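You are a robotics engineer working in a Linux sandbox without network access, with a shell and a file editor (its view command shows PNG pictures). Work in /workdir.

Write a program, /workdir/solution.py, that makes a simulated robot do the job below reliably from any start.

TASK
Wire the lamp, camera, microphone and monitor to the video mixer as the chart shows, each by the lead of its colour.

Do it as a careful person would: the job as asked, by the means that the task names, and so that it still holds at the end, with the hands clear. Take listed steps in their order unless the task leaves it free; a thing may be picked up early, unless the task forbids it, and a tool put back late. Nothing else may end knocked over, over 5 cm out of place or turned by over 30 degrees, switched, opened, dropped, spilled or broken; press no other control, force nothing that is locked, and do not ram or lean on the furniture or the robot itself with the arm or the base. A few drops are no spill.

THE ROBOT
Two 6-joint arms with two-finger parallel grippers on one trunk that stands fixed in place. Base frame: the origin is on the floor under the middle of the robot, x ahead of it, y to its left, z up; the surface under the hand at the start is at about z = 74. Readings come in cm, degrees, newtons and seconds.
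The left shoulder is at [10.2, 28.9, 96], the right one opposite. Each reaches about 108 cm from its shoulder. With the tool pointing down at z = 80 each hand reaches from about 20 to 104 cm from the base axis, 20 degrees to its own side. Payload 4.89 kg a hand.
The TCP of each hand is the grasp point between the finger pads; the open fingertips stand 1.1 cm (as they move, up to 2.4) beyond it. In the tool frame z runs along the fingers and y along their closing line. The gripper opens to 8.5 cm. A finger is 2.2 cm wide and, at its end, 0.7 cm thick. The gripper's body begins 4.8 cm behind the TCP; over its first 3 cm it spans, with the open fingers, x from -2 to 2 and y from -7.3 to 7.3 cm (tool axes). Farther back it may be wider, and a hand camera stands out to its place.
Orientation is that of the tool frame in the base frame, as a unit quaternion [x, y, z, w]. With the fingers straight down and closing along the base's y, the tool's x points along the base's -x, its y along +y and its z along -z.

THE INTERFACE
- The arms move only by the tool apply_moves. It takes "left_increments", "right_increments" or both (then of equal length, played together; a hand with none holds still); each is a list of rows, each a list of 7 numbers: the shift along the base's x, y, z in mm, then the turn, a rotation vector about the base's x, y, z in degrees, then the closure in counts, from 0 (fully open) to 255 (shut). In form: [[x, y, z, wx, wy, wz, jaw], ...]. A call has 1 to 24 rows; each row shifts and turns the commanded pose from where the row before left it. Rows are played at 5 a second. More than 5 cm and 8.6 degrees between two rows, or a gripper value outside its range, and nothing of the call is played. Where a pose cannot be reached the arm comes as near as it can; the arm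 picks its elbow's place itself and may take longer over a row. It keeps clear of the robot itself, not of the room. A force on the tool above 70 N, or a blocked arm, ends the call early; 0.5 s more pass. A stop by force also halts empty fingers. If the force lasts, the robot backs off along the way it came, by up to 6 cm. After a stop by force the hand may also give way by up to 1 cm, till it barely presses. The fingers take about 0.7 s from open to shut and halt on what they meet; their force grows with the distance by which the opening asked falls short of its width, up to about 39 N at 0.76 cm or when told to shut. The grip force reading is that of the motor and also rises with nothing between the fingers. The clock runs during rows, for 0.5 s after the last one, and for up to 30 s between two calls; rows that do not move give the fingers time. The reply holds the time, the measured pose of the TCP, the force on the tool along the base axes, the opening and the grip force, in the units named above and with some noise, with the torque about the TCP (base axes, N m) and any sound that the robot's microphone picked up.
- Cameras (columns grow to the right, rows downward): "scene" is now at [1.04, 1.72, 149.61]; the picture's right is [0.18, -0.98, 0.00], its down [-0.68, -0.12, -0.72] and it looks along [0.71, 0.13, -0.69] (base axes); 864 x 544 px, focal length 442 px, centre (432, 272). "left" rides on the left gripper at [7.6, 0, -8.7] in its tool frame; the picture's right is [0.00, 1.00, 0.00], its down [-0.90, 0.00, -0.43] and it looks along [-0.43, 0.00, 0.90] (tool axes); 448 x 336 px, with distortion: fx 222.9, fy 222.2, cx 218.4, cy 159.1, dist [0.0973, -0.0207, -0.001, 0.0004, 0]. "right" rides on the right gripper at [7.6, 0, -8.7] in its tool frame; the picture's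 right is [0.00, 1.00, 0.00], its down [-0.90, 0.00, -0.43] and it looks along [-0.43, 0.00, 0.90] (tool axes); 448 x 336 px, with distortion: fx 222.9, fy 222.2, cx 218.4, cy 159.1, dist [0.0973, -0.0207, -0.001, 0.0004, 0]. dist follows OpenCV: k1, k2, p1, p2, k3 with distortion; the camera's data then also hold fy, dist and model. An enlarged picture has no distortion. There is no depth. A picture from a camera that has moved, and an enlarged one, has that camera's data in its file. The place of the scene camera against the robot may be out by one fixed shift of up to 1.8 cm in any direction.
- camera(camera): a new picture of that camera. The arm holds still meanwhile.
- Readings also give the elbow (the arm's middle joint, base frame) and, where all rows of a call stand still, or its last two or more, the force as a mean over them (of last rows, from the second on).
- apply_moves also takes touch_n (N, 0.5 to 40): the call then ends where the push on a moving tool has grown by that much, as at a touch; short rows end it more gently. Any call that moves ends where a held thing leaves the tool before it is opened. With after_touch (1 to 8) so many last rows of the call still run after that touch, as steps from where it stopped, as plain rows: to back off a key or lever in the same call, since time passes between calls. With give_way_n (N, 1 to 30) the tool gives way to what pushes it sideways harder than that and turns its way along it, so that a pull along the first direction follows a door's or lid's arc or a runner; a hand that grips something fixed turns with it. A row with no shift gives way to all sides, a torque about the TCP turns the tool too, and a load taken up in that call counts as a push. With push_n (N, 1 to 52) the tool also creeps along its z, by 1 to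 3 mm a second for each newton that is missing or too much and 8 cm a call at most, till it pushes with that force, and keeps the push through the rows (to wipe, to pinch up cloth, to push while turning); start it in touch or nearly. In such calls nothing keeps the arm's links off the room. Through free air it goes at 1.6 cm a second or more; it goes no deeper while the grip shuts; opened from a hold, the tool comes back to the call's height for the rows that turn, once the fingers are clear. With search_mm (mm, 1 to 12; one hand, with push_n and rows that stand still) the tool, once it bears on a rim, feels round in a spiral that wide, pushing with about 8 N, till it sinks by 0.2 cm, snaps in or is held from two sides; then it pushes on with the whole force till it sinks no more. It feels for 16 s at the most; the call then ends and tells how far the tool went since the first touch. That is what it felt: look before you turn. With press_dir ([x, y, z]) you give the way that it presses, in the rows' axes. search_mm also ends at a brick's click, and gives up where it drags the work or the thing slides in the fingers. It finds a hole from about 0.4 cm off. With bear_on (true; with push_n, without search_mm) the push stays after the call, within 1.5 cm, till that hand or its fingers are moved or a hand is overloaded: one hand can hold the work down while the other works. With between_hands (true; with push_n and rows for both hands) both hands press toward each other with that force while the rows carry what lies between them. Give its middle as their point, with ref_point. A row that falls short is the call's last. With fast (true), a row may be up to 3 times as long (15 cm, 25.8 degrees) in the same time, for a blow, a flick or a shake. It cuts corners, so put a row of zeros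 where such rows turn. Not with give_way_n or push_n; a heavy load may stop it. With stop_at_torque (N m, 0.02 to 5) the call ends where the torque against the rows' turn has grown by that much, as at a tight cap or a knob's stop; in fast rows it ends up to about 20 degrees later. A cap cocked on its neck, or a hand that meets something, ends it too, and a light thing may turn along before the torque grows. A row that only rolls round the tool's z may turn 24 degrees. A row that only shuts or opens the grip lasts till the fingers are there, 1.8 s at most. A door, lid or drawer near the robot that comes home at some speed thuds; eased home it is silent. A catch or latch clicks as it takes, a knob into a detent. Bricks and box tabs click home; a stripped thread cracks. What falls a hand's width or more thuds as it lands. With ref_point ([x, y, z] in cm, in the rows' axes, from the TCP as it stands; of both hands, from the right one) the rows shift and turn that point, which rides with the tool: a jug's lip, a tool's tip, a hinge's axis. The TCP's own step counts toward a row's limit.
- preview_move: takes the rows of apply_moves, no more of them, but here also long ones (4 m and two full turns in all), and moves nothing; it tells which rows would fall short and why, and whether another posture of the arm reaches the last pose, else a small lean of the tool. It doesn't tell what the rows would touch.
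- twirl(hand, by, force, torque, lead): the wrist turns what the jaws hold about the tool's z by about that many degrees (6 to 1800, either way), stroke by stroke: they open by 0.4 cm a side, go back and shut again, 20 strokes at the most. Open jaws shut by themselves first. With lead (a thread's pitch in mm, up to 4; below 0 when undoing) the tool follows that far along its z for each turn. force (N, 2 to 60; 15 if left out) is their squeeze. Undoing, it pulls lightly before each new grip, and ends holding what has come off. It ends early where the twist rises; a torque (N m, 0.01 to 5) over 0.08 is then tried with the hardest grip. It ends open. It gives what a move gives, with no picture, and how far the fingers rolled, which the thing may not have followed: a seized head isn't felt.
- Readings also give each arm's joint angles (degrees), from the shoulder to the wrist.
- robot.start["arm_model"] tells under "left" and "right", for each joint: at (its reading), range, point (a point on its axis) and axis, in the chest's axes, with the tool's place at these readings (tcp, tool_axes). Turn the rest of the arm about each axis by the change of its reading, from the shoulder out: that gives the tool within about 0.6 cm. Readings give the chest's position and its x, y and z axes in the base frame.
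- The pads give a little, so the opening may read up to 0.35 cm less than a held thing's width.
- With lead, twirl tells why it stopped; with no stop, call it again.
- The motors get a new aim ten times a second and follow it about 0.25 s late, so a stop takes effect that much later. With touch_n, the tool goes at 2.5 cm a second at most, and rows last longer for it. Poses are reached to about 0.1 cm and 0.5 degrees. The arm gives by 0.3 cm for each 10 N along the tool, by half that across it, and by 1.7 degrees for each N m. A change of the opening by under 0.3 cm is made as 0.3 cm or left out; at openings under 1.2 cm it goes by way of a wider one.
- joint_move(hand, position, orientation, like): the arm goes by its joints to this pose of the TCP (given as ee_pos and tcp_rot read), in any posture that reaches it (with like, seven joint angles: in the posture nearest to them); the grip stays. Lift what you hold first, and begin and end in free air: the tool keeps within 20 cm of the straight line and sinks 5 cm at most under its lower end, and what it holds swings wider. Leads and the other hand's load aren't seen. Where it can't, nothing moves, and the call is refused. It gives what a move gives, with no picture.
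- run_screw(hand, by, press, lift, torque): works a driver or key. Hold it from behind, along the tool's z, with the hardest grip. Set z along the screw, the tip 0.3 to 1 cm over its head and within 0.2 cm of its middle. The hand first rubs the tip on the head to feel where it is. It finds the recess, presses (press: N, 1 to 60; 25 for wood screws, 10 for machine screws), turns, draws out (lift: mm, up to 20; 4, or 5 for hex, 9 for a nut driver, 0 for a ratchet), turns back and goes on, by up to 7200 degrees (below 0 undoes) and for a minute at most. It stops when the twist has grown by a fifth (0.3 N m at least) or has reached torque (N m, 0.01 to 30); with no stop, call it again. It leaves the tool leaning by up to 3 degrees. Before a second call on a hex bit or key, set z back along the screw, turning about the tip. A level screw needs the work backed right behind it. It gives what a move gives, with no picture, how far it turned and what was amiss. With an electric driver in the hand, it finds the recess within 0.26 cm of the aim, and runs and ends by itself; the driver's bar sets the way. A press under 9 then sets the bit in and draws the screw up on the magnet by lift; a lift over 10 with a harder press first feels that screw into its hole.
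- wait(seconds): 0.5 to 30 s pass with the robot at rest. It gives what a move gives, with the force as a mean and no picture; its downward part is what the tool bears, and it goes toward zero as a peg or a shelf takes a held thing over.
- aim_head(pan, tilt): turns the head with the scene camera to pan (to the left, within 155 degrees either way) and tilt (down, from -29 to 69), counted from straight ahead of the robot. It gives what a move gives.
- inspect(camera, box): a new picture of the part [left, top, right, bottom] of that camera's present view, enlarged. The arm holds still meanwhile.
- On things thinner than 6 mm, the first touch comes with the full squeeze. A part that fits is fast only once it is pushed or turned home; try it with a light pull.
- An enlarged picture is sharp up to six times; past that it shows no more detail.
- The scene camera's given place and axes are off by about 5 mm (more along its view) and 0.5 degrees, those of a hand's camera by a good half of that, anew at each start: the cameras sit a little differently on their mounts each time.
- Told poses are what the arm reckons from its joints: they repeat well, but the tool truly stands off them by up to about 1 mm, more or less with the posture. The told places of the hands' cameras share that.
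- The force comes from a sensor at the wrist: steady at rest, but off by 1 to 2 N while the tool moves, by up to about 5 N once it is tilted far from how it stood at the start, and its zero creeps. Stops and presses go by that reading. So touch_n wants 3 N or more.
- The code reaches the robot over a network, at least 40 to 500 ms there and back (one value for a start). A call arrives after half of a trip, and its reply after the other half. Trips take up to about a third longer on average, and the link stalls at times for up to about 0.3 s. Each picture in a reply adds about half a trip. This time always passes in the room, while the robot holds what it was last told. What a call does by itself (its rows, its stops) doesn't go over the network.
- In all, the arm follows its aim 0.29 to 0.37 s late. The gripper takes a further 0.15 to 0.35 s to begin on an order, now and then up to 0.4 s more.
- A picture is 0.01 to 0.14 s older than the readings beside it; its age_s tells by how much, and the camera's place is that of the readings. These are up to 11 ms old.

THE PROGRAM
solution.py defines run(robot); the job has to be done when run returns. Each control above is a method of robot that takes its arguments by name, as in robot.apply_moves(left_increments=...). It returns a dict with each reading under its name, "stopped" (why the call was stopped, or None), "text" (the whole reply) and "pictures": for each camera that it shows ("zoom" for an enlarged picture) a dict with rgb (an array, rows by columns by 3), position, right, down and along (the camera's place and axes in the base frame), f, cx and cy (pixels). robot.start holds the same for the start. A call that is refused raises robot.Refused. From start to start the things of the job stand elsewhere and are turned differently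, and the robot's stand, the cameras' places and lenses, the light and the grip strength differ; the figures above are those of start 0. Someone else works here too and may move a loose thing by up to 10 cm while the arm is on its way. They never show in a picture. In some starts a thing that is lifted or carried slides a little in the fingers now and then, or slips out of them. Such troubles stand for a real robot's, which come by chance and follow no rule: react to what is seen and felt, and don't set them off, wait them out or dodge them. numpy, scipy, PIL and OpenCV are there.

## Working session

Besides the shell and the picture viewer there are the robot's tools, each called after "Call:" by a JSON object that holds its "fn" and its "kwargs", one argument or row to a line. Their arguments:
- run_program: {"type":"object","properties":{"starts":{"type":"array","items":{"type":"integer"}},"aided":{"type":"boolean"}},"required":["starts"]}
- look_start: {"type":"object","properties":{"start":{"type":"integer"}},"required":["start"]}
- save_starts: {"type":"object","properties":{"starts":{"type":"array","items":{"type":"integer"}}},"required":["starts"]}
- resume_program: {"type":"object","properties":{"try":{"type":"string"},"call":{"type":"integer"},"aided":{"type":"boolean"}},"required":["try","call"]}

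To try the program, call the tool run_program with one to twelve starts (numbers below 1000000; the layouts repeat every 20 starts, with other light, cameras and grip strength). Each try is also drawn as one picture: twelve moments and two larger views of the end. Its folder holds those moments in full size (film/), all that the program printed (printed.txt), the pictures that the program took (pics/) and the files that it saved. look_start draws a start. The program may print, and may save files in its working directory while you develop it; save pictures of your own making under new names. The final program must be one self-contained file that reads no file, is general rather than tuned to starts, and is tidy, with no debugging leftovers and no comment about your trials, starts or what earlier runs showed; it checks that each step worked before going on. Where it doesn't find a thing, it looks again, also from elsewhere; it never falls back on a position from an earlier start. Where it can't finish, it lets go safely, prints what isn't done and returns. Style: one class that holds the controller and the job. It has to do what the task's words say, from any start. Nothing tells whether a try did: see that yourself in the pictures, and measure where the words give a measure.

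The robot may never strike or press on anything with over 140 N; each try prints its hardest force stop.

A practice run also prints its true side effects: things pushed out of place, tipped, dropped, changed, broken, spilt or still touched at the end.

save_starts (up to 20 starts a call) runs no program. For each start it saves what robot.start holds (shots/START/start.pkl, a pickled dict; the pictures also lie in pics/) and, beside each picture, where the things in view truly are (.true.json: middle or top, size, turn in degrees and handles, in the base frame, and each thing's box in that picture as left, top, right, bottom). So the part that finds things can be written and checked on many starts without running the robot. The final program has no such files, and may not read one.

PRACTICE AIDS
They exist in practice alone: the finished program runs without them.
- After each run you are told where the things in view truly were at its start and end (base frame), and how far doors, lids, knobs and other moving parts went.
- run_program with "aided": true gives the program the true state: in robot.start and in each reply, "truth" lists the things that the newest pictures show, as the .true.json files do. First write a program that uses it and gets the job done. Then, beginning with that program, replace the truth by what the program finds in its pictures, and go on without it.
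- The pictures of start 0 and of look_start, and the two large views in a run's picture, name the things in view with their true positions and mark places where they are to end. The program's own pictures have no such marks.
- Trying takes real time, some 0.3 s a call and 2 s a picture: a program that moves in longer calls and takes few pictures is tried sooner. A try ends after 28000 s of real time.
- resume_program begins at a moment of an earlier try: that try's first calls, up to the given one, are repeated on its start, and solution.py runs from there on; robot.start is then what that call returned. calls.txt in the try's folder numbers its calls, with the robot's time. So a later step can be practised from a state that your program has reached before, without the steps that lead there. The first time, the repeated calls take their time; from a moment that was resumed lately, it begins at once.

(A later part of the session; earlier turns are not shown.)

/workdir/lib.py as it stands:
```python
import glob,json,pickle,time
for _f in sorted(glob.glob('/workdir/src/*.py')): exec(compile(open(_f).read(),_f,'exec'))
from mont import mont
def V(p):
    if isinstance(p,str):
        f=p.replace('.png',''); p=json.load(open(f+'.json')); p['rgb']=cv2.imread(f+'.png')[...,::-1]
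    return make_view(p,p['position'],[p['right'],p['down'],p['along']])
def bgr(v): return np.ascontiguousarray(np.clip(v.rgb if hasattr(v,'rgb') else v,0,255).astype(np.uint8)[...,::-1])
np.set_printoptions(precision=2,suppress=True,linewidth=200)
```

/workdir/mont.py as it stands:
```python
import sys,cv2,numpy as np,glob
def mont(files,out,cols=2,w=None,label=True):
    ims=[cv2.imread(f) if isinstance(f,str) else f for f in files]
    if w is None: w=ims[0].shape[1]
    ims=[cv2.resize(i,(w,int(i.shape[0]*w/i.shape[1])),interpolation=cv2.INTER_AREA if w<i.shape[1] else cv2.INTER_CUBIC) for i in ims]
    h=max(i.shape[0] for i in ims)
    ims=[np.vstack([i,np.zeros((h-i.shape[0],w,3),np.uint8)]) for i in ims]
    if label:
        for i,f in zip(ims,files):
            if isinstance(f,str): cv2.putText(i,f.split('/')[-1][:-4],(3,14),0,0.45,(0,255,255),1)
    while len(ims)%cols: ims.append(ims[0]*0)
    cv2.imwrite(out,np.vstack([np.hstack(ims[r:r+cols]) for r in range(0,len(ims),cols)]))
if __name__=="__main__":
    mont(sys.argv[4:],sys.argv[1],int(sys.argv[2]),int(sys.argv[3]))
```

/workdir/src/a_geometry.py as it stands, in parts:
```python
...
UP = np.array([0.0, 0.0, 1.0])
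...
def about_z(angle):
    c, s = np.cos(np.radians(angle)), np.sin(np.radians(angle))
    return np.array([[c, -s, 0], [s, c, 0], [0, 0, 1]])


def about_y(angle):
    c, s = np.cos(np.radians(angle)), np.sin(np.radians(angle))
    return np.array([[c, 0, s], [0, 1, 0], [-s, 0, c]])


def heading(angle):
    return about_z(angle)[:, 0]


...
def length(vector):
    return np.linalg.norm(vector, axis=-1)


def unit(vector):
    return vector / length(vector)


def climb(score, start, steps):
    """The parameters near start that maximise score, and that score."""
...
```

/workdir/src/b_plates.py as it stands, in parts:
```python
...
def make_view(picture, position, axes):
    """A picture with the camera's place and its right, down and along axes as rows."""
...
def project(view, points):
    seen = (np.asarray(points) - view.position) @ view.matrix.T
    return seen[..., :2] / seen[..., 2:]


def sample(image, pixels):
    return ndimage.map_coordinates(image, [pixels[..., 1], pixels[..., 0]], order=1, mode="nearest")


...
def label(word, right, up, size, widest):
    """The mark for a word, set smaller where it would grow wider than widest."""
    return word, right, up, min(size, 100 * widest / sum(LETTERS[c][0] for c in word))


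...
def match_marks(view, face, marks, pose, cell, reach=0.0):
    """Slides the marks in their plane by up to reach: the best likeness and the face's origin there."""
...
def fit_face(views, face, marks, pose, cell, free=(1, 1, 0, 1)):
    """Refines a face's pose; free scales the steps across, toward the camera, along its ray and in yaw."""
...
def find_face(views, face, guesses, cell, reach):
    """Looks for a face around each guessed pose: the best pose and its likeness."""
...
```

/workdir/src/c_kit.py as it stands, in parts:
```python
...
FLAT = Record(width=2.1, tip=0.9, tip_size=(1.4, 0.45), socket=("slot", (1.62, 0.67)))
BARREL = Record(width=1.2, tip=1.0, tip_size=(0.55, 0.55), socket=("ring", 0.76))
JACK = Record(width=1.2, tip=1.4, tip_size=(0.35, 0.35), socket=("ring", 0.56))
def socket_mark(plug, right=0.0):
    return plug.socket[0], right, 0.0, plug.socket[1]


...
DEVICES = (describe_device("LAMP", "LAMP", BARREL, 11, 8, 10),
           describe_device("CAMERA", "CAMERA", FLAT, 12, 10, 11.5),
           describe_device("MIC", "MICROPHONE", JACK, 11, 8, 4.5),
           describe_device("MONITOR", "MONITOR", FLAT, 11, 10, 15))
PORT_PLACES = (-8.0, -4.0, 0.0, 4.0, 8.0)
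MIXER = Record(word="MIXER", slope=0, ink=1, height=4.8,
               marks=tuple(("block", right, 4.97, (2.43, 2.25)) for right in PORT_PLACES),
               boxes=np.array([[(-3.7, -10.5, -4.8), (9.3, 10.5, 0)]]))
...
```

View /workdir/my/a.png

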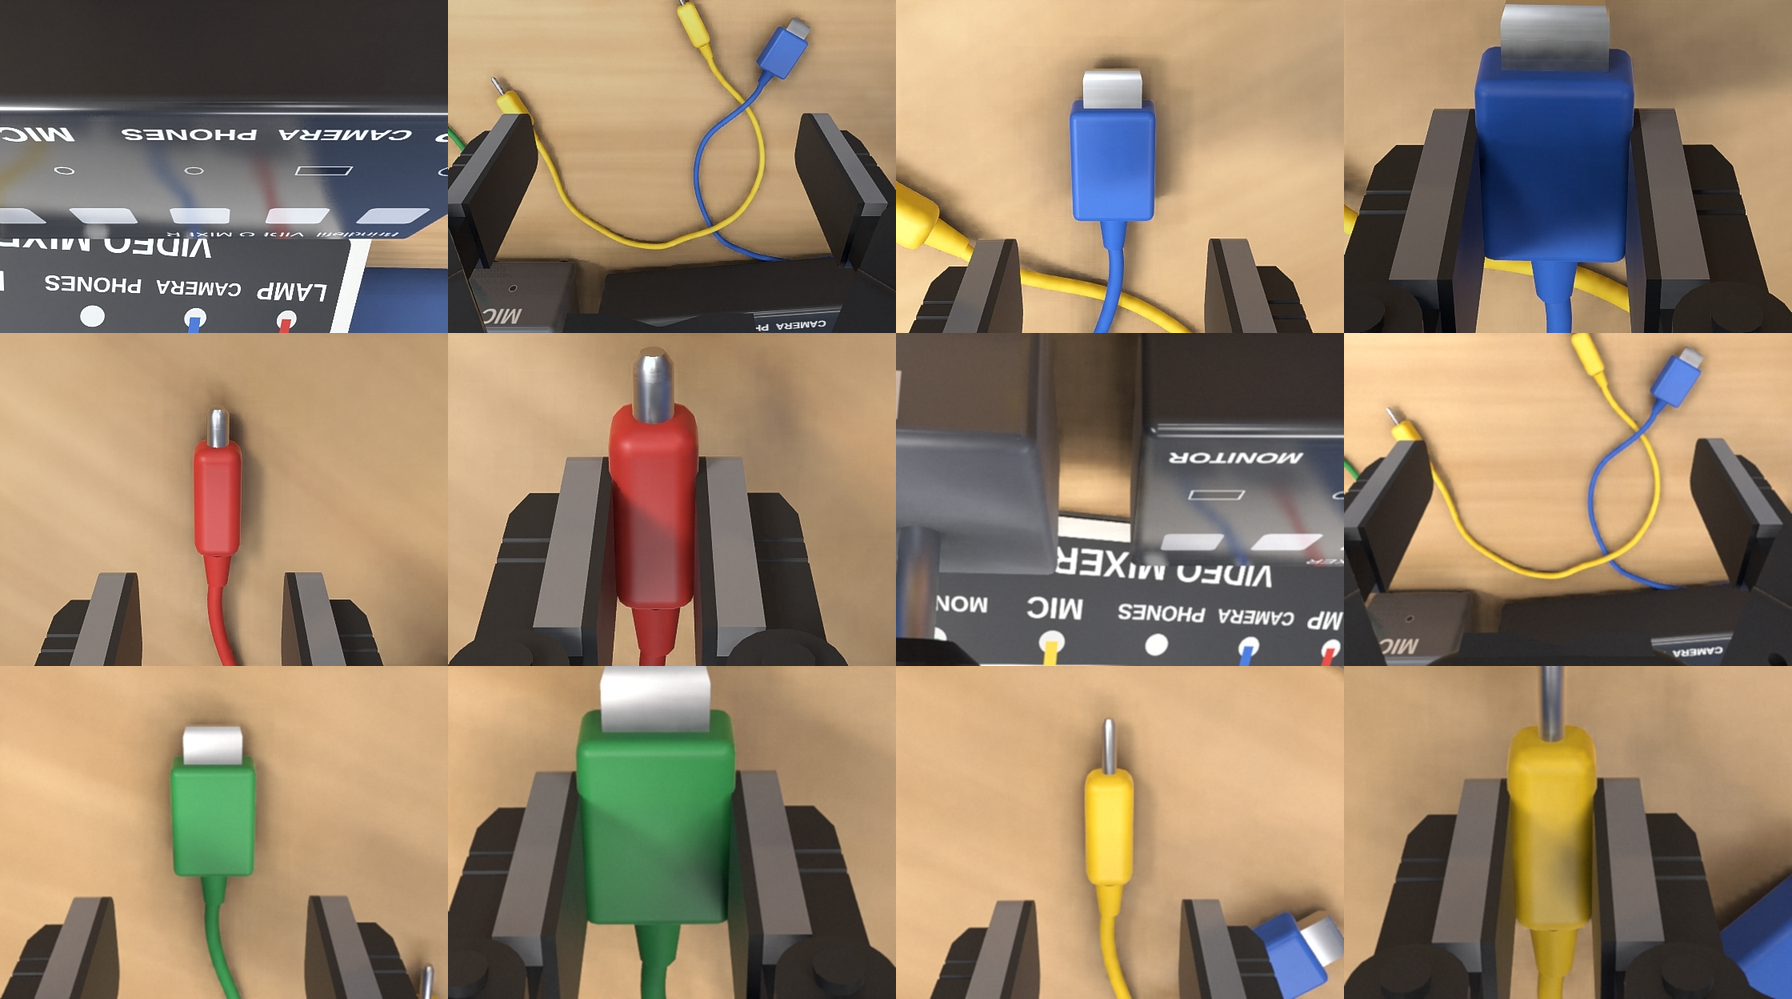

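Call:
{"fn": "run_program", "kwargs": {
  "starts": [201,203,206,208,211,214],
  "aided": true
}}

```text
start 201: the program ran to its end; ended at 140 s after 108 calls; force stops 0; side effects: none; picture: runs/014_start201/film.png
truly, at the start (base frame, cm): red lead middle [70.3, 39.9, 74.3]; red plug middle [58.9, 44.9, 74.6], turned -79.0 degrees; red plug middle [61.5, 31.2, 74.6], turned -79.0 degrees; blue lead middle [76.2, 13.5, 74.3]; blue plug middle [67.3, 22.2, 74.6], turned -100.0 degrees; blue plug middle [64.9, 8.4, 74.6], turned -100.0 degrees; yellow lead middle [70.5, -12.4, 74.3]; yellow plug middle [64.0, -23.1, 74.6], turned -66.0 degrees; yellow plug middle [58.1, -10.4, 74.6], turned -66.0 degrees; green lead middle [66.8, -27.4, 74.3]; green plug middle [57.2, -35.1, 74.6], turned -86.0 degrees; green plug middle [56.1, -21.2, 74.6], turned -85.0 degrees; video camera middle [81.8, 23.3, 82.1], turned -91.0 degrees; video lamp middle [83.8, 37.1, 84.2], turned -80.0 degrees; desk microphone middle [84.0, -11.9, 84.0], turned -90.0 degrees; field monitor middle [86.3, -26.5, 83.0], turned -104.0 degrees
truly, at the end (base frame, cm): red lead middle [70.3, 40.0, 74.3]; red plug middle [59.0, 45.0, 74.6], turned -79.0 degrees; red plug middle [61.5, 31.2, 74.6], turned -79.0 degrees; blue lead middle [76.2, 13.5, 74.3]; blue plug middle [67.3, 22.2, 74.6], turned -100.0 degrees; blue plug middle [64.9, 8.5, 74.6], turned -100.0 degrees; yellow lead middle [70.5, -12.5, 74.3]; yellow plug middle [64.0, -23.1, 74.6], turned -65.0 degrees; yellow plug middle [58.1, -10.5, 74.6], turned -66.0 degrees; green lead middle [66.7, -27.3, 74.3]; green plug middle [57.2, -35.1, 74.6], turned -86.0 degrees; green plug middle [56.0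, -21.2, 74.6], turned -84.0 degrees
truly, parts that move: brown carton right bottom flap turns from 90 (shut) to 0 (open) degrees: -0 at the start, -0 to -0 on the way, -0 at the end

start 203: the program ran to its end; ended at 135 s after 108 calls; force stops 0; side effects: none; picture: runs/014_start203/film.png
truly, at the start (base frame, cm): red lead middle [74.8, 39.4, 74.3]; red plug middle [65.5, 47.6, 74.6], turned -97.0 degrees; red plug middle [63.8, 33.7, 74.6], turned -97.0 degrees; blue lead middle [71.9, 13.8, 74.4]; blue plug middle [68.2, 19.7, 74.6], turned -122.0 degrees; blue plug middle [60.9, 7.8, 74.6], turned -122.0 degrees; yellow lead middle [69.1, -4.5, 74.3]; yellow plug middle [60.2, -13.4, 74.6], turned -79.0 degrees; yellow plug middle [57.5, 0.4, 74.6], turned -79.0 degrees; green lead middle [70.3, -20.0, 74.4]; green plug middle [59.9, -21.5, 74.6], turned -107.0 degrees; green plug middle [64.1, -8.1, 74.6], turned -107.0 degrees; field monitor middle [80.1, -24.4, 83.0], turned -92.0 degrees; desk microphone middle [81.5, -12.0, 84.0], turned -90.0 degrees; video camera middle [81.9, 24.0, 82.0], turned -92.0 degrees; video lamp middle [81.0, 38.4, 84.3], turned -81.0 degrees
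truly, at the end (base frame, cm): red lead middle [74.8, 39.4, 74.3]; red plug middle [65.5, 47.6, 74.6], turned -97.0 degrees; red plug middle [63.8, 33.7, 74.6], turned -97.0 degrees; blue lead middle [71.9, 13.8, 74.4]; blue plug middle [68.2, 19.7, 74.6], turned -122.0 degrees; blue plug middle [60.9, 7.8, 74.6], turned -122.0 degrees; yellow lead middle [69.2, -4.5, 74.3]; yellow plug middle [60.2, -13.4, 74.6], turned -79.0 degrees; yellow plug middle [57.6, 0.4, 74.6], turned -79.0 degrees; green lead middle [70.3, -20.0, 74.4]; green plug middle [59.8, -21.4, 74.6], turned -107.0 degrees; green plug middle [64.1, -8.1, 74.6], turned -107.0 degrees

start 206: the program ran to its end; ended at 144 s after 108 calls; force stops 0; side effects: none; picture: runs/014_start206/film.png
truly, at the start (base frame, cm): red lead middle [72.4, 28.3, 74.5]; red plug middle [67.3, 30.0, 74.6], turned -93.0 degrees; red plug middle [66.6, 16.0, 74.6], turned -93.0 degrees; blue lead middle [70.1, 11.9, 74.5]; blue plug middle [66.0, 24.5, 74.6], turned -123.0 degrees; blue plug middle [58.4, 12.8, 74.6], turned -123.0 degrees; yellow lead middle [75.3, 4.6, 74.3]; yellow plug middle [64.6, -1.9, 74.6], turned -93.0 degrees; yellow plug middle [65.2, 12.1, 74.6], turned -93.0 degrees; green lead middle [70.6, -23.7, 74.3]; green plug middle [63.0, -31.2, 74.6], turned -73.0 degrees; green plug middle [59.0, -17.8, 74.6], turned -73.0 degrees; desk microphone middle [79.3, -11.6, 84.0], turned -91.0 degrees; field monitor middle [81.1, -24.6, 83.0], turned -89.0 degrees; video camera middle [79.6, 23.6, 82.0], turned -87.0 degrees; video lamp middle [80.1, 36.9, 84.2], turned -87.0 degrees
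truly, at the end (base frame, cm): red lead middle [72.4, 28.2, 74.5]; red plug middle [67.3, 30.0, 74.6], turned -93.0 degrees; red plug middle [66.6, 16.0, 74.6], turned -94.0 degrees; blue lead middle [70.1, 11.8, 74.5]; blue plug middle [66.1, 24.4, 74.6], turned -124.0 degrees; blue plug middle [58.4, 12.8, 74.6], turned -124.0 degrees; yellow lead middle [75.3, 4.6, 74.3]; yellow plug middle [64.5, -1.9, 74.6], turned -93.0 degrees; yellow plug middle [65.2, 12.1, 74.6], turned -93.0 degrees; green lead middle [70.6, -23.7, 74.3]; green plug middle [63.0, -31.2, 74.6], turned -73.0 degrees; green plug middle [59.0, -17.8, 74.6], turned -73.0 degrees; brown carton right bottom flap middle [61.5, 81.5, 74.6], turned to -0.0 degrees (shut 90.0, open 0.0)
truly, parts that move: brown carton right bottom flap turns from 90 (shut) to 0 (open) degrees: -0 at the start, -0 to -0 on the way, -0 at the end

start 208: the program ran to its end; ended at 164 s after 108 calls; force stops 0; side effects: none; picture: runs/014_start208/film.png
truly, at the start (base frame, cm): red lead middle [71.4, 40.7, 74.3]; red plug middle [64.4, 50.9, 74.6], turned -111.0 degrees; red plug middle [59.4, 37.8, 74.6], turned -111.0 degrees; blue lead middle [71.6, 5.5, 74.3]; blue plug middle [62.8, 14.1, 74.6], turned -100.0 degrees; blue plug middle [60.3, 0.3, 74.6], turned -100.0 degrees; yellow lead middle [75.9, 1.9, 74.4]; yellow plug middle [68.1, -8.0, 74.6], turned -72.0 degrees; yellow plug middle [63.7, 5.2, 74.6], turned -73.0 degrees; green lead middle [71.4, -16.2, 74.3]; green plug middle [64.1, -26.2, 74.6], turned -70.0 degrees; green plug middle [59.4, -13.0, 74.6], turned -70.0 degrees; video camera middle [82.0, 28.5, 82.0], turned -87.0 degrees; video lamp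 middle [86.2, 41.8, 84.2], turned -89.0 degrees; desk microphone middle [81.5, -7.0, 84.0], turned -90.0 degrees; field monitor middle [85.3, -19.9, 83.0], turned -88.0 degrees
truly, at the end (base frame, cm): red lead middle [71.4, 40.6, 74.3]; red plug middle [64.4, 50.9, 74.6], turned -111.0 degrees; red plug middle [59.4, 37.8, 74.6], turned -111.0 degrees; blue lead middle [71.6, 5.5, 74.3]; blue plug middle [62.8, 14.1, 74.6], turned -100.0 degrees; blue plug middle [60.3, 0.3, 74.6], turned -100.0 degrees; yellow lead middle [75.8, 1.8, 74.4]; yellow plug middle [68.1, -8.0, 74.6], turned -72.0 degrees; yellow plug middle [63.7, 5.2, 74.6], turned -73.0 degrees; green lead middle [71.4, -16.2, 74.3]; green plug middle [64.1, -26.2, 74.6], turned -70.0 degrees; green plug middle [59.4, -13.0, 74.6], turned -70.0 degrees

start 211: the program ran to its end; ended at 126 s after 108 calls; force stops 0; side effects: none; picture: runs/014_start211/film.png
truly, at the start (base frame, cm): red lead middle [75.7, 36.3, 74.3]; red plug middle [71.9, 45.9, 74.6], turned -117.0 degrees; red plug middle [65.5, 33.4, 74.6], turned -117.0 degrees; blue lead middle [68.6, 23.7, 74.3]; blue plug middle [58.7, 32.7, 74.6], turned -91.0 degrees; blue plug middle [58.5, 18.7, 74.6], turned -91.0 degrees; yellow lead middle [75.1, -15.3, 75.0]; yellow plug middle [65.3, -23.6, 74.6], turned -120.0 degrees; yellow plug middle [72.3, -11.5, 74.6], turned -120.0 degrees; green lead middle [73.0, -24.1, 74.3]; green plug middle [68.0, -30.7, 74.6], turned -70.0 degrees; green plug middle [63.1, -17.6, 74.6], turned -70.0 degrees; field monitor middle [80.7, -24.5, 83.0], turned -86.0 degrees; video lamp middle [83.3, 36.6, 84.2], turned -94.0 degrees; video camera middle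 [83.2, 23.8, 82.0], turned -89.0 degrees; desk microphone middle [83.3, -11.7, 84.0], turned -91.0 degrees
truly, at the end (base frame, cm): red lead middle [75.7, 36.2, 74.3]; red plug middle [71.9, 45.9, 74.6], turned -117.0 degrees; red plug middle [65.4, 33.4, 74.6], turned -118.0 degrees; blue lead middle [68.5, 23.5, 74.3]; blue plug middle [58.7, 33.7, 74.6], turned -102.0 degrees; blue plug middle [58.5, 18.6, 74.6], turned -91.0 degrees; yellow lead middle [75.1, -15.3, 75.0]; yellow plug middle [65.3, -23.6, 74.6], turned -120.0 degrees; yellow plug middle [72.3, -11.5, 74.6], turned -121.0 degrees; green lead middle [73.0, -24.1, 74.3]; green plug middle [68.0, -30.7, 74.6], turned -70.0 degrees; green plug middle [63.1, -17.6, 74.6], turned -69.0 degrees; brown carton right bottom flap middle [61.5, 81.5, 74.6], turned to -0.0 degrees (shut 90.0, open 0.0)
truly, parts that move: brown carton right bottom flap turns from 90 (shut) to 0 (open) degrees: -0 at the start, -0 to -0 on the way, -0 at the end

start 214: the program ran to its end; ended at 125 s after 108 calls; force stops 0; side effects: none; picture: runs/014_start214/film.png
truly, at the start (base frame, cm): red lead middle [72.0, 41.3, 74.3]; red plug middle [59.8, 43.8, 74.6], turned -67.0 degrees; red plug middle [65.3, 30.9, 74.6], turned -67.0 degrees; blue lead middle [73.7, 15.3, 74.4]; blue plug middle [68.3, 21.4, 74.6], turned -88.0 degrees; blue plug middle [68.9, 7.4, 74.6], turned -88.0 degrees; yellow lead middle [74.2, -5.7, 74.4]; yellow plug middle [65.5, -14.3, 74.6], turned -102.0 degrees; yellow plug middle [68.3, -0.6, 74.6], turned -102.0 degrees; green lead middle [76.7, -27.0, 74.3]; green plug middle [65.8, -32.8, 74.6], turned -96.0 degrees; green plug middle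 [67.3, -18.9, 74.6], turned -96.0 degrees; video lamp middle [83.2, 37.2, 84.3], turned -85.0 degrees; video camera middle [79.6, 23.6, 82.0], turned -86.0 degrees; red tape gun middle [72.4, 60.4, 76.9], turned 10.0 degrees; field monitor middle [82.0, -24.7, 83.1], turned -92.0 degrees
truly, at the end (base frame, cm): red lead middle [72.0, 41.4, 74.3]; red plug middle [59.9, 43.9, 74.6], turned -67.0 degrees; red plug middle [65.3, 30.9, 74.6], turned -67.0 degrees; blue lead middle [73.6, 15.4, 74.4]; blue plug middle [68.2, 21.4, 74.6], turned -87.0 degrees; blue plug middle [68.9, 7.4, 74.6], turned -88.0 degrees; yellow lead middle [74.2, -5.7, 74.4]; yellow plug middle [65.4, -14.3, 74.6], turned -102.0 degrees; yellow plug middle [68.3, -0.6, 74.6], turned -102.0 degrees; green lead middle [76.7, -27.0, 74.3]; green plug middle [65.8, -32.9, 74.6], turned -96.0 degrees; green plug middle [67.3, -18.9, 74.6], turned -96.0 degrees; brown carton right bottom flap middle [61.5, 81.5, 74.6], turned to -0.0 degrees (shut 90.0, open 0.0)
truly, parts that move: brown carton right bottom flap turns from 90 (shut) to 0 (open) degrees: -0 at the start, -0 to -0 on the way, -0 at the end
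```

```bash
cd /workdir && cat > src/d_solids.py <<'EOF'
# ---------------------------------------------------------------- outlines of plugs and fingers

COLOURS = ("red", "blue", "yellow", "green")
BODY_LENGTH, BODY_THICKNESS, SLEEVE_LENGTH = 3.0, 1.2, 1.0


def colour_map(rgb, colour):
    """From 0 to 1, how much each pixel has a lead's colour."""
    r, g, b = np.moveaxis(rgb, -1, 0)
    if colour == "yellow":
        main, rest = np.minimum(r, g), b + 0.5 * np.abs(r - g)
    else:
        main, *others = {"red": (r, g, b), "green": (g, r, b), "blue": (b, r, g)}[colour]
        rest = np.maximum(*others)
    middle = {"red": 0.40, "blue": 0.24, "yellow": 0.37, "green": 0.17}[colour]
    return np.clip(0.5 + ((main - rest) / (main + 30) - middle) / 0.24, 0, 1)


def rounded_box(size, radius):
    around = np.array([heading(a) * np.cos(e) + UP * np.sin(e)
                       for a in (0, 30, 60, 90) for e in np.radians((0, 30, 60))] + [UP])
    corner = np.asarray(size) / 2 - radius + radius * around
    return np.vstack([corner * signs for signs in product((-1, 1), repeat=3)])


@lru_cache(maxsize=None)
def plug_solids(width):
    """A plug's body and sleeve about the body's middle, with the tip toward x."""
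    sleeve = [(-BODY_LENGTH / 2 - back, *heading(a)[:2] * radius)
              for back, radius in ((0, 0.32), (SLEEVE_LENGTH, 0.22)) for a in range(0, 360, 30)]
    return rounded_box((BODY_LENGTH, width, BODY_THICKNESS), 0.2 if width > 2 else 0.3), np.array(sleeve)


def pad_solids(opening):
    """The two pads of the open gripper in the tool frame."""
    shape = [(side * (0.6 + 0.5 * np.cos(a)), 0.6 + 0.5 * np.sin(a))
             for side in (-1, 1) for a in np.radians(range(0, 91, 15))] + [(-1.1, -2.6), (1.1, -2.6)]
    return [np.array([(x, side * (opening / 2 + y), z) for x, z in shape for y in (0, 0.75)]) for side in (-1, 1)]


def outline(view, solid):
    """Points along a convex solid's outline in the picture, their outward normals, and its length."""
    pixels = project(view, solid)
    hull = pixels[cv2.convexHull(pixels.astype(np.float32), returnPoints=False)[:, 0]]
    edges = np.roll(hull, -1, axis=0) - hull
    sizes = length(edges) + 1e-9
    ends = np.cumsum(sizes)
    along = (np.arange(160) + 0.5) * ends[-1] / 160
    k = np.searchsorted(ends, along)
    ways = edges[k] / sizes[k, None]
    return hull[k] + ways * (along - ends[k] + sizes[k])[:, None], ways[:, ::-1] * (1, -1), ends[-1]


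def fit_outline(views, maps, solids, start, steps, blurs):
    """Moves solids(parameters) till the maps are high just inside their outlines and low just outside."""
    def contrast(parameters, images, gap):
        total = weight = 0
        for (view, image), solid in product(zip(views, images), solids(parameters)):
            points, normals, size = outline(view, solid)
            total += size * np.mean(sample(image, points - gap * normals) - sample(image, points + gap * normals))
            weight += size
        return total / weight

    for blur in blurs:
        images = [cv2.GaussianBlur(m, (0, 0), 0.7 * blur) for m in maps]
        start, score = climb(lambda p: contrast(p, images, blur), start, np.asarray(steps) * blur / blurs[0])
    return start, score


def fit_mount(view, opening):
    """The turn and shift that bring the pads to where a view, given in the tool frame, shows them."""
    r, g, b = np.moveaxis(view.rgb, -1, 0)
    warmth = r - 0.7 * b
    finger = np.clip(1.5 - warmth / np.percentile(warmth, 70) / 0.62, 0, 1)
    pads = pad_solids(opening)

    def turn(p):
        return Rotation.from_rotvec(unit(view.position) * p[3], degrees=True).as_matrix()

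    best, score = fit_outline([view], [finger], lambda p: [pad @ turn(p).T + p[:3] for pad in pads],
                              np.zeros(4), (0.25, 0.25, 0.25, 1.0), (10, 4, 1.5))
    return turn(best), best[:3], score


EOF
cat >> lib.py <<'EOF'
def datas():
    for f in sorted(glob.glob('runs/01[34]_*/data.pkl')): yield f.split('start')[1][:3],pickle.load(open(f,'rb'))
def toolview(e):
    p=e['pic']; R=Rotation.from_quat(e['rot']).as_matrix()
    return make_view(p,R.T@(np.array(p['position'])-e['pos']),np.array([p['right'],p['down'],p['along']])@R)
EOF
cat > t2.py <<'EOF'
from lib import *
ims=[];A=[]
for n,d in datas():
    for e in d['D']:
        if e['tag']=='finger':
            v=toolview(e); t=time.time(); R,s,sc=fit_mount(v,e['width']); A.append(s)
            print(n,e['hand'],e['width'],v.position,s,np.degrees(Rotation.from_matrix(R).as_rotvec()),round(sc,2),round(time.time()-t,2))
            im=cv2.resize(bgr(v),None,fx=3,fy=3,interpolation=cv2.INTER_CUBIC)
            for pad in pad_solids(e['width']):
                for q in outline(v,pad@R.T+s)[0]: cv2.circle(im,tuple(np.round(q*3+1).astype(int)),1,(0,255,0),-1)
            ims.append(im[250:850])
print(np.mean(A,0),np.std(A,0))
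mont(ims[:2],'my/a.png',1)
EOF
python3 t2.py
```

```text
200 left 8.53 [ 7.64  0.02 -8.73] [ 0.21 -0.2  -0.05] [-0. -0.  0.] 0.32 0.11
200 right 8.53 [ 7.67  0.02 -8.62] [ 0.01 -0.11 -0.04] [ 0.02  0.   -0.02] 0.29 0.11
210 left 8.5 [ 7.62 -0.02 -8.66] [ 0.16 -0.24 -0.22] [ 0.12 -0.   -0.13] 0.33 0.14
210 right 8.5 [ 7.52 -0.03 -8.66] [ 0.26 -0.26 -0.13] [ 0.33 -0.   -0.38] 0.32 0.16
201 left 8.53 [ 7.59  0.01 -8.69] [ 0.11  0.04 -0.42] [-0.11 -0.    0.13] 0.31 0.15
201 right 8.53 [ 7.64 -0.12 -8.68] [ 0.08 -0.28 -0.15] [ 0.03 -0.   -0.03] 0.31 0.14
203 left 8.52 [ 7.54  0.06 -8.65] [-0.1   0.11 -0.13] [ 0.03  0.   -0.03] 0.34 0.13
203 right 8.52 [ 7.66  0.12 -8.67] [ 0.12 -0.02 -0.24] [-0.15 -0.    0.17] 0.35 0.13
206 left 8.51 [ 7.62  0.03 -8.64] [ 0.1  -0.04  0.33] [-0.02 -0.    0.02] 0.32 0.14
206 right 8.51 [ 7.56 -0.07 -8.71] [-0.24  0.08  0.21] [ 0.1  -0.   -0.11] 0.29 0.14
208 left 8.51 [ 7.59  0.03 -8.71] [ 0.02 -0.03 -0.64] [ 0.14  0.   -0.16] 0.23 0.13
208 right 8.51 [ 7.6   0.06 -8.69] [-0.13  0.05  0.24] [-0.07 -0.    0.08] 0.29 0.17
211 left 8.52 [ 7.59 -0.01 -8.68] [-0.46 -0.3   0.06] [ 0.19 -0.   -0.22] 0.33 0.13
211 right 8.52 [ 7.67  0.07 -8.62] [0.36 0.06 0.23] [-0.17 -0.    0.19] 0.36 0.14
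214 left 8.52 [ 7.57  0.01 -8.69] [-0.41 -0.12  0.28] [-0.06 -0.    0.07] 0.37 0.15
214 right 8.52 [ 7.62  0.17 -8.68] [-0.04  0.37 -0.25] [-0.11 -0.    0.12] 0.35 0.13
[ 0.   -0.05 -0.06] [0.22 0.17 0.26]
```

View /workdir/my/a.png

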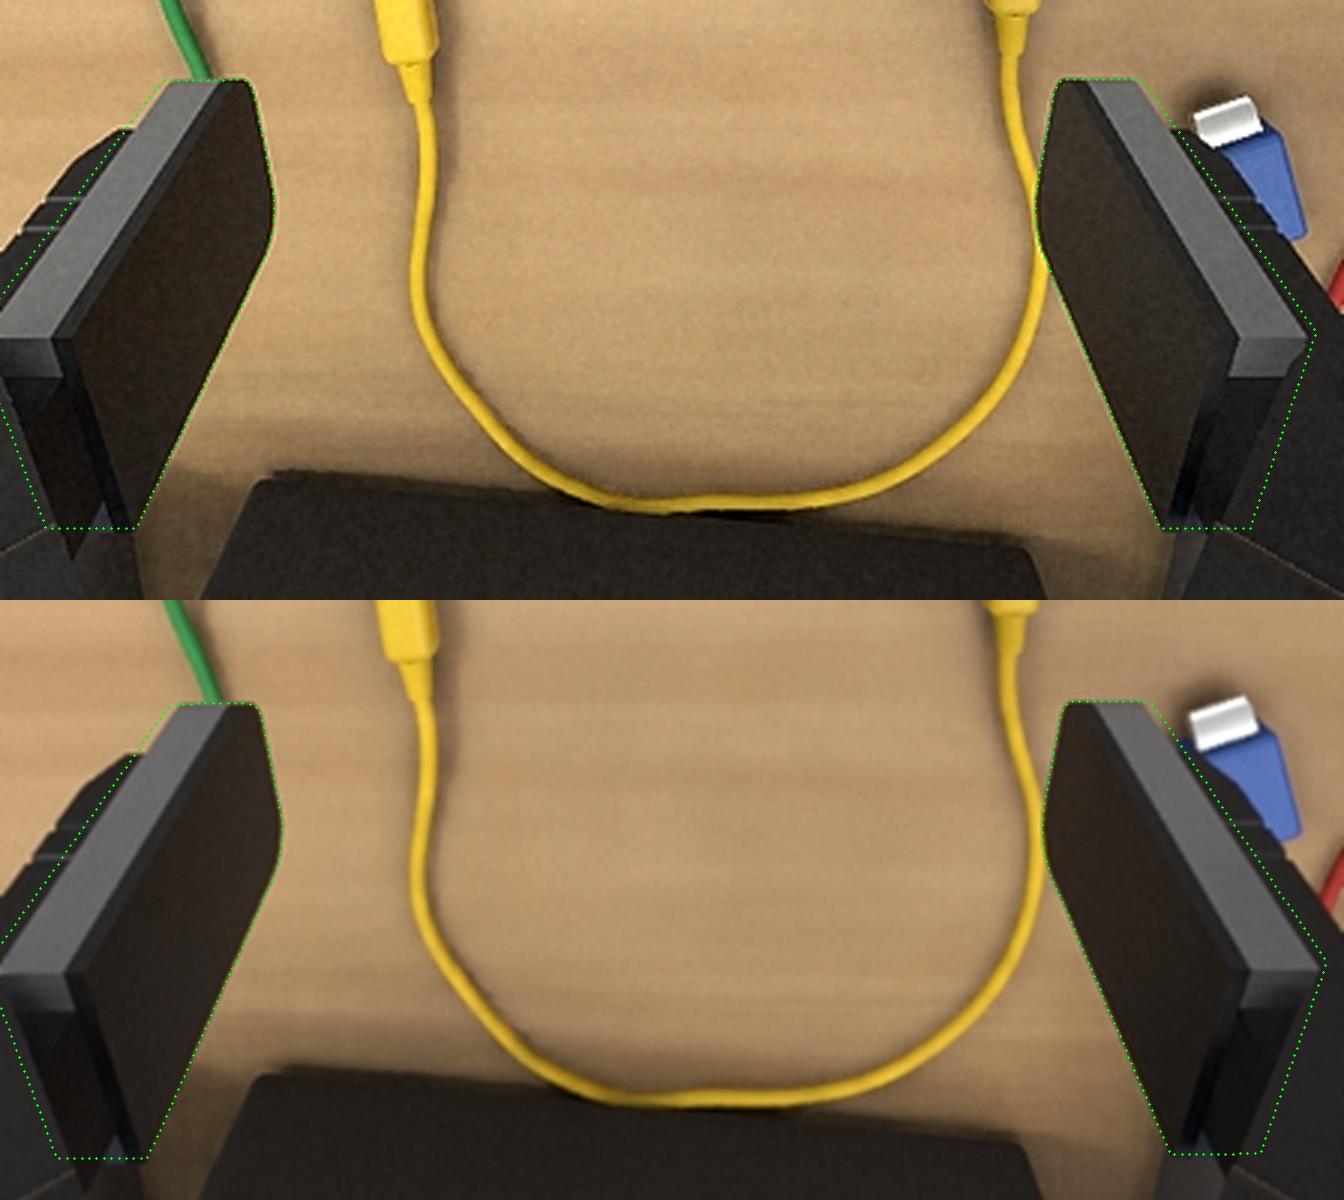

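```bash
cd /workdir && sed -i 's/for y in (0, 0.75)\]/for y in (0, 0.68)]/' src/d_solids.py && cat >> lib.py <<'EOF'
def calib(d):
    return {e['hand']:fit_mount(toolview(e),e['width']) for e in d['D'] if e['tag']=='finger'}
def CV(e,C,extra=(0,0,0)):
    p=e['pic']; R=Rotation.from_quat(e['rot']).as_matrix(); T,s,_=C[e['hand']]
    q=T.T@(R.T@(np.array(p['position'])-e['pos'])-s)+extra
    return make_view(p,e['pos']+R@q,np.array([p['right'],p['down'],p['along']])@R@T@R.T)
W=('LAMP','CAMERA','PHONES','MIC','MONITOR'); K=(BARREL,FLAT,JACK,JACK,FLAT)
def mixmarks(up=-2.3,size=1.12,widest=3.56): return tuple(label(w,r,up,size,widest) for w,r in zip(W,PORT_PLACES))+tuple(socket_mark(k,r) for k,r in zip(K,PORT_PLACES))
EOF
cat > t2.py <<'EOF'
from lib import *
fits=[]
for n,d in datas():
    C=calib(d); out=[]
    for e in d['D']:
        if e['tag']=='mixer':
            v=CV(e,C); face=Record(**{**vars(MIXER),'marks':mixmarks()})
            p,l=find_face([v],face,[np.append(e['s'],e['yaw'])],0.12,5)
            p,l=fit_face([v],face,face.marks,p,0.05,(1,1,1,1)); out.append([*p,l]); fits.append((v,p))
    o=np.array(out); m=np.median(o,0); print(n,m,' '.join('[%.1f %.1f %.1f %.1f|%.2f]'%(*(10*(r[:3]-[*m[:2],78.8])),r[3]-m[3],r[4]) for r in o))
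S=fits[::4]
print(climb(lambda q:np.mean([match_marks(v,MIXER,mixmarks(*q)[:5],p,0.04)[0] for v,p in S]),(-2.3,1.12,3.56),(.03,.03,.05)))
for k in range(5): print(k,np.mean([(match_marks(v,MIXER,mixmarks()[5+k:6+k],p,0.02,0.3)[1]-p[:3])*10 for v,p in S],0),np.mean([match_marks(v,MIXER,mixmarks()[5+k:6+k],p,0.03,0.3)[0] for v,p in S]))
EOF
python3 t2.py
```

```text
200 [91.19 10.37 78.87 -6.37  0.82] [1.2 0.1 0.7 -0.1|0.84] [0.6 -0.2 0.7 -0.0|0.72] [1.3 0.0 0.7 -0.1|0.81] [-24.1 -54.3 4.9 0.1|0.17] [-0.7 0.2 0.2 0.0|0.87] [-0.1 0.2 -0.1 0.1|0.87] [-0.7 -0.0 -0.1 0.1|0.83] [0.1 -0.5 0.7 -1.4|0.33]
210 [79.77  5.14 78.83  5.3   0.8 ] [0.1 0.2 0.7 0.0|0.90] [0.6 0.4 0.7 0.0|0.76] [0.1 0.2 0.8 -0.1|0.88] [-0.1 -0.2 1.5 -0.3|0.53] [-0.2 -0.6 -0.1 -0.0|0.86] [0.3 -1.2 -0.2 0.0|0.82] [-0.1 -0.6 -0.0 -0.0|0.79] [-14.0 18.7 -0.3 0.3|0.19]
201 [80.88  5.05 78.93 -1.15  0.75] [0.4 -0.1 1.3 -0.1|0.82] [0.3 -0.2 1.2 0.0|0.74] [0.2 -0.2 1.3 -0.1|0.77] [-0.2 -0.2 1.3 -0.3|0.46] [0.1 0.4 1.4 0.0|0.78] [-0.7 0.1 1.6 0.1|0.74] [-0.1 0.7 1.3 -0.0|0.75] [-10.5 51.5 -0.0 0.5|0.15]
203 [79.74  5.74 78.81  2.76  0.81] [0.0 -0.8 0.0 -0.0|0.88] [-0.0 0.3 0.8 0.1|0.84] [0.1 -0.2 0.4 0.1|0.81] [0.4 -0.3 -0.1 -0.0|0.50] [-0.3 0.2 0.1 -0.0|0.84] [0.4 1.0 0.3 -0.0|0.82] [-0.4 0.3 -0.0 0.0|0.81] [-1.0 -0.3 0.1 0.2|0.36]
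206 [79.05  5.16 78.9   1.44  0.8 ] [0.9 -0.4 1.5 0.0|0.84] [-0.1 -0.2 1.5 0.0|0.82] [0.4 -0.0 1.4 -0.0|0.81] [0.0 -0.1 1.7 0.1|0.54] [-0.0 0.2 0.5 -0.2|0.82] [-0.2 0.0 0.7 -0.2|0.79] [0.1 0.1 0.4 -0.2|0.80] [-11.9 62.6 0.2 1.9|0.09]
208 [81.77 10.06 78.88  0.94  0.8 ] [-0.1 0.1 0.6 -0.0|0.83] [0.1 -0.2 0.8 0.0|0.69] [-0.1 0.3 0.8 -0.1|0.84] [-0.2 0.4 0.8 -0.3|0.46] [0.5 -0.6 0.7 0.0|0.82] [0.7 -0.1 1.0 -0.0|0.79] [0.2 -0.3 1.1 0.1|0.82] [-1.2 0.4 1.5 1.2|0.34]
211 [79.6   5.51 78.82 -0.    0.8 ] [0.4 0.7 -0.3 0.0|0.85] [0.2 1.1 -0.2 -0.0|0.78] [-0.0 0.8 -0.4 0.1|0.82] [-0.3 0.8 -0.3 -0.4|0.47] [0.0 -0.7 0.7 -0.1|0.85] [0.4 -0.9 0.7 0.0|0.78] [-0.0 -0.9 0.8 0.0|0.84] [-0.6 -1.2 1.5 -0.1|0.43]
214 [79.61  5.46 78.81 -0.19  0.83] [0.1 -0.2 0.0 -0.1|0.89] [-0.3 0.4 0.2 -0.2|0.82] [-0.1 -0.4 -0.1 -0.2|0.85] [-0.6 0.4 0.1 -0.4|0.49] [0.1 0.0 -0.1 0.1|0.87] [1.4 0.7 0.0 0.1|0.85] [0.2 -0.0 0.1 0.1|0.78] [-2.5 -0.3 1.0 1.0|0.34]
(array([-2.31,  1.1 ,  3.52]), np.float64(0.8867079243063927))
0 [ 0.08 -0.1   0.  ] 0.801836971193552
1 [ 0.1 -0.2  0. ] 0.8050249293446541
2 [ 0.1 -0.2  0. ] 0.8029791340231895
3 [ 0.14 -0.2   0.  ] 0.7825596407055855
4 [ 0.18 -0.28  0.  ] 0.7545860968530178
```

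```bash
cd /workdir && sed -i 's/0.6 + 0.5 \* np.sin(a))$/0.65 + 0.5 * np.sin(a))/' src/d_solids.py && cat > t2.py <<'EOF'
from lib import *
S={d.word:[] for d in DEVICES}; Dv={d.word:d for d in DEVICES}
for n,d in datas():
    C=calib(d); E=[e for e in d['D'] if e['tag'][:4]=='port']
    for a,b in zip(E[::2],E[1::2]):
        f=Dv[a['name'].upper()]; vs=[CV(a,C),CV(b,C)]
        p,l=find_face(vs[:1],f,[np.append(a['s'],a['yaw'])],0.12,4)
        p,l=fit_face(vs,f,f.marks,p,0.06,(1,1,1,1)); q,l2=fit_face(vs,f,f.marks[1:],p,0.03,(1,1,1,0))
        if n in('210','203'): print(n,f.word,p,q,round(l,2),round(l2,2))
        if l2>.6 and abs(q[2]-77)<.25: S[f.word].append((vs,q))
for w,L in S.items():
    f=Dv[w]; print(w,len(L),np.mean([q[2] for _,q in L]),climb(lambda k:np.mean([match_marks(v,f,((w,*k),),q,0.05)[0] for vs,q in L for v in vs]),(0,2.2,1.57),(.03,.03,.03)))
    m=f.marks[1]; print('   ',climb(lambda k:np.mean([match_marks(v,f,((*m[:3],tuple(k) if len(k)>1 else k[0]),),q,0.03)[0] for vs,q in L for v in vs]),np.atleast_1d(m[3]),np.atleast_1d(m[3])*0+.03))
EOF
python3 t2.py; cat > t3.py <<'EOF'
from lib import *
KD=dict(red=BARREL,blue=FLAT,green=FLAT,yellow=JACK); ims=[]
def sol(k): return lambda p:[s@(about_z(p[3])@about_y(p[4])).T+p[:3] for s in plug_solids(k.width)]
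R={c:[] for c in KD}
for n,d in datas():
    C=calib(d); E=[e for e in d['D'] if e['tag'] in('plug','grip','held')]
    for a,b,c in zip(E[::3],E[1::3],E[2::3]):
        col=a['t']['name'].split()[0]; k=KD[col]; tip=a['t']['yaw']-90; p0=np.array([*(np.array(a['t']['centre'])-heading(tip)*(k.tip-1)/2),tip,0])
        if abs(b['width']-k.width)>.3: continue
        v=CV(a,C); t=time.time(); p,s=fit_outline([v],[colour_map(v.rgb,col)],sol(k),p0+[.2,.2,0,5,0],(.3,.3,0,8,0),(10,4,1.5))
        w=CV(b,C); ray=unit(p[:3]-w.position); side=heading(p[3]+90)
        st=np.array([[*ray*.4,0,0],[*np.cross(ray,side)*.15,0,0],[*side*.1,0,0],[0,0,0,3,0],[0,0,0,0,8]])
        q,s2=fit_outline([w],[colour_map(w.rgb,col)],sol(k),p,st,(8,3,1.5))
        R[col].append([(p-p0)[:3]@heading(tip)*10,(p-p0)[:3]@side*10,p[3]-tip,s,(q-p)[:3]@heading(tip)*10,(q-p)[2]*10,q[4],s2,a['side'],a['lean'],b['width']])
        im=bgr(w)
        for so in sol(k)(q):
            for u in outline(w,so)[0]: cv2.circle(im,tuple(np.round(u).astype(int)),0,(255,255,255),-1)
        ims.append((a['side'],im))
for c in R: print(c); print(np.array(R[c]))
ims.sort(key=lambda i:i[0]); mont([i for _,i in ims[:4]+ims[-4:]],'my/a.png',4)
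EOF
python3 t3.py
```

```text
210 LAMP [78.65 37.16 76.86 16.6 ] [78.57 37.15 76.99 16.6 ] 0.86 0.88
210 CAMERA [74.31 23.96 76.83  1.05] [74.14 23.97 76.98  1.05] 0.77 0.89
210 MONITOR [ 76.25 -24.09  76.7    1.59] [ 76.06 -24.06  76.86   1.59] 0.75 0.88
210 MIC [ 75.99 -12.03  76.79   2.46] [ 75.89 -12.02  76.93   2.46] 0.84 0.88
203 LAMP [75.66 37.6  76.92  9.53] [75.58 37.59 77.02  9.53] 0.9 0.88
203 CAMERA [76.02 24.32 76.83 -1.4 ] [75.85 24.32 76.98 -1.4 ] 0.75 0.86
203 MONITOR [ 74.79 -24.19  76.74  -1.43] [ 74.59 -24.17  76.89  -1.43] 0.71 0.86
203 MIC [ 76.03 -11.93  76.82   0.78] [ 75.93 -11.93  76.94   0.78] 0.81 0.79
LAMP 8 77.01089200658564 (array([-0.01,  2.11,  1.55]), np.float64(0.9084560535848141))
    (array([0.74]), np.float64(0.8496614955365658))
CAMERA 8 77.0148295678128 (array([-0.03,  2.12,  1.52]), np.float64(0.8928200677037239))
    (array([1.61, 0.65]), np.float64(0.8833591789007187))
MIC 8 76.97226124150012 (array([-0.02,  2.12,  1.53]), np.float64(0.8919966481626034))
    (array([0.54]), np.float64(0.8522848859429359))
MONITOR 8 76.97923261400155 (array([-0.01,  2.12,  1.51]), np.float64(0.8849191032350063))
    (array([1.61, 0.64]), np.float64(0.8915118165314198))
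red
[[ -2.73  -0.49   0.3    0.48  -1.57  -7.44  27.25   0.32   1.     0.     1.2 ]
 [ -1.52  -0.32  -0.53   0.48  -2.75  -7.93  31.78   0.35   1.     0.     1.19]
 [ -2.11  -0.57  -0.35   0.48  -2.92  -8.45  32.7    0.34   1.     0.     1.21]
 [ -2.8    0.19   0.65   0.48  -5.04  -6.45   7.94   0.3    1.     0.     1.2 ]
 [ -2.45   0.87   0.3    0.48  -1.51  -7.64  28.28   0.34   1.     0.     1.2 ]
 [  0.17   0.12   0.15   0.51   0.49  -6.01   8.69   0.35   1.   -34.     1.22]
 [ -1.26  -0.81   0.1    0.47  -2.27  -7.39  29.22   0.3    1.     0.     1.2 ]
 [ -0.32   0.22  -0.2    0.53   0.29  -3.09   5.03   0.41   1.   -34.     1.2 ]]
blue
[[ -2.65   0.49   0.33   0.49  -2.83  -2.86   5.89   0.26   1.     0.     2.08]
 [ -2.18  -0.37   0.07   0.5   -0.15   0.12 -15.36   0.28   1.     0.     2.13]
 [ -3.29   0.5    0.38   0.49  -0.59  -1.59 -12.61   0.31   1.     0.     2.11]
 [ -2.61   0.48   0.56   0.5    1.51   0.8  -15.26   0.29   1.     0.     2.11]
 [  0.72   0.58  -0.88   0.43   1.58  -1.52  -1.11   0.32   0.    15.     2.11]
 [ -0.13  -0.26  -0.8    0.45   2.94  -2.19  -1.52   0.29   0.    15.     2.11]
 [ -0.02  -0.5   -0.27   0.58  -0.24  -1.55   2.76   0.41   1.   -34.     2.08]
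 [ -2.2    0.48   0.13   0.49  -0.85  -1.64 -13.43   0.32   1.     0.     2.13]]
green
[[  0.84  -0.06   0.04   0.57  -0.03  -0.87   7.66   0.4    1.   -34.     2.08]
 [ -1.12   0.59  -0.12   0.49  -0.2   -0.77 -14.73   0.31   1.     0.     2.13]
 [ -2.19  -0.68  -0.48   0.49  -2.11  -3.06 -12.01   0.28   1.     0.     2.11]
 [  0.55  -1.92  -0.77   0.47   2.27  -1.23  -0.63   0.29   0.    15.     2.11]
 [ -2.14   0.02  -0.63   0.49   0.85   0.41 -16.07   0.3    1.     0.     2.08]
 [ -0.59  -0.03  -0.55   0.6    0.13  -0.67   2.66   0.4    1.   -34.     2.08]
 [ -2.97   1.     0.37   0.5    0.16   1.17 -15.61   0.31   1.     0.     2.08]
 [ -2.57   0.64   0.09   0.49  -1.02  -2.21 -12.98   0.29   1.     0.     2.07]]
yellow
[[ -1.11   0.86  -0.66   0.45  -3.1   -8.37  17.99   0.38   1.     0.     1.19]
 [  0.25  -0.86   0.52   0.5    0.58  -9.44  -3.88   0.4    1.   -34.     1.21]
 [ -0.76  -0.14  -0.13   0.45  -4.18  -8.25  28.8    0.35   1.     0.     1.2 ]
 [ -0.2   -0.16   0.57   0.46  -4.    -8.36  27.85   0.36   1.     0.     1.2 ]
 [ -2.87   0.21   0.05   0.47  -3.15  -8.87  31.6    0.38   1.     0.     1.22]
 [ -0.61   0.87  -0.34   0.44  -2.58  -3.81   9.68   0.34   1.     0.     1.2 ]
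 [ -0.29   0.58   0.18   0.42  -4.98  -9.39  35.5    0.35   1.     0.     1.2 ]]
```

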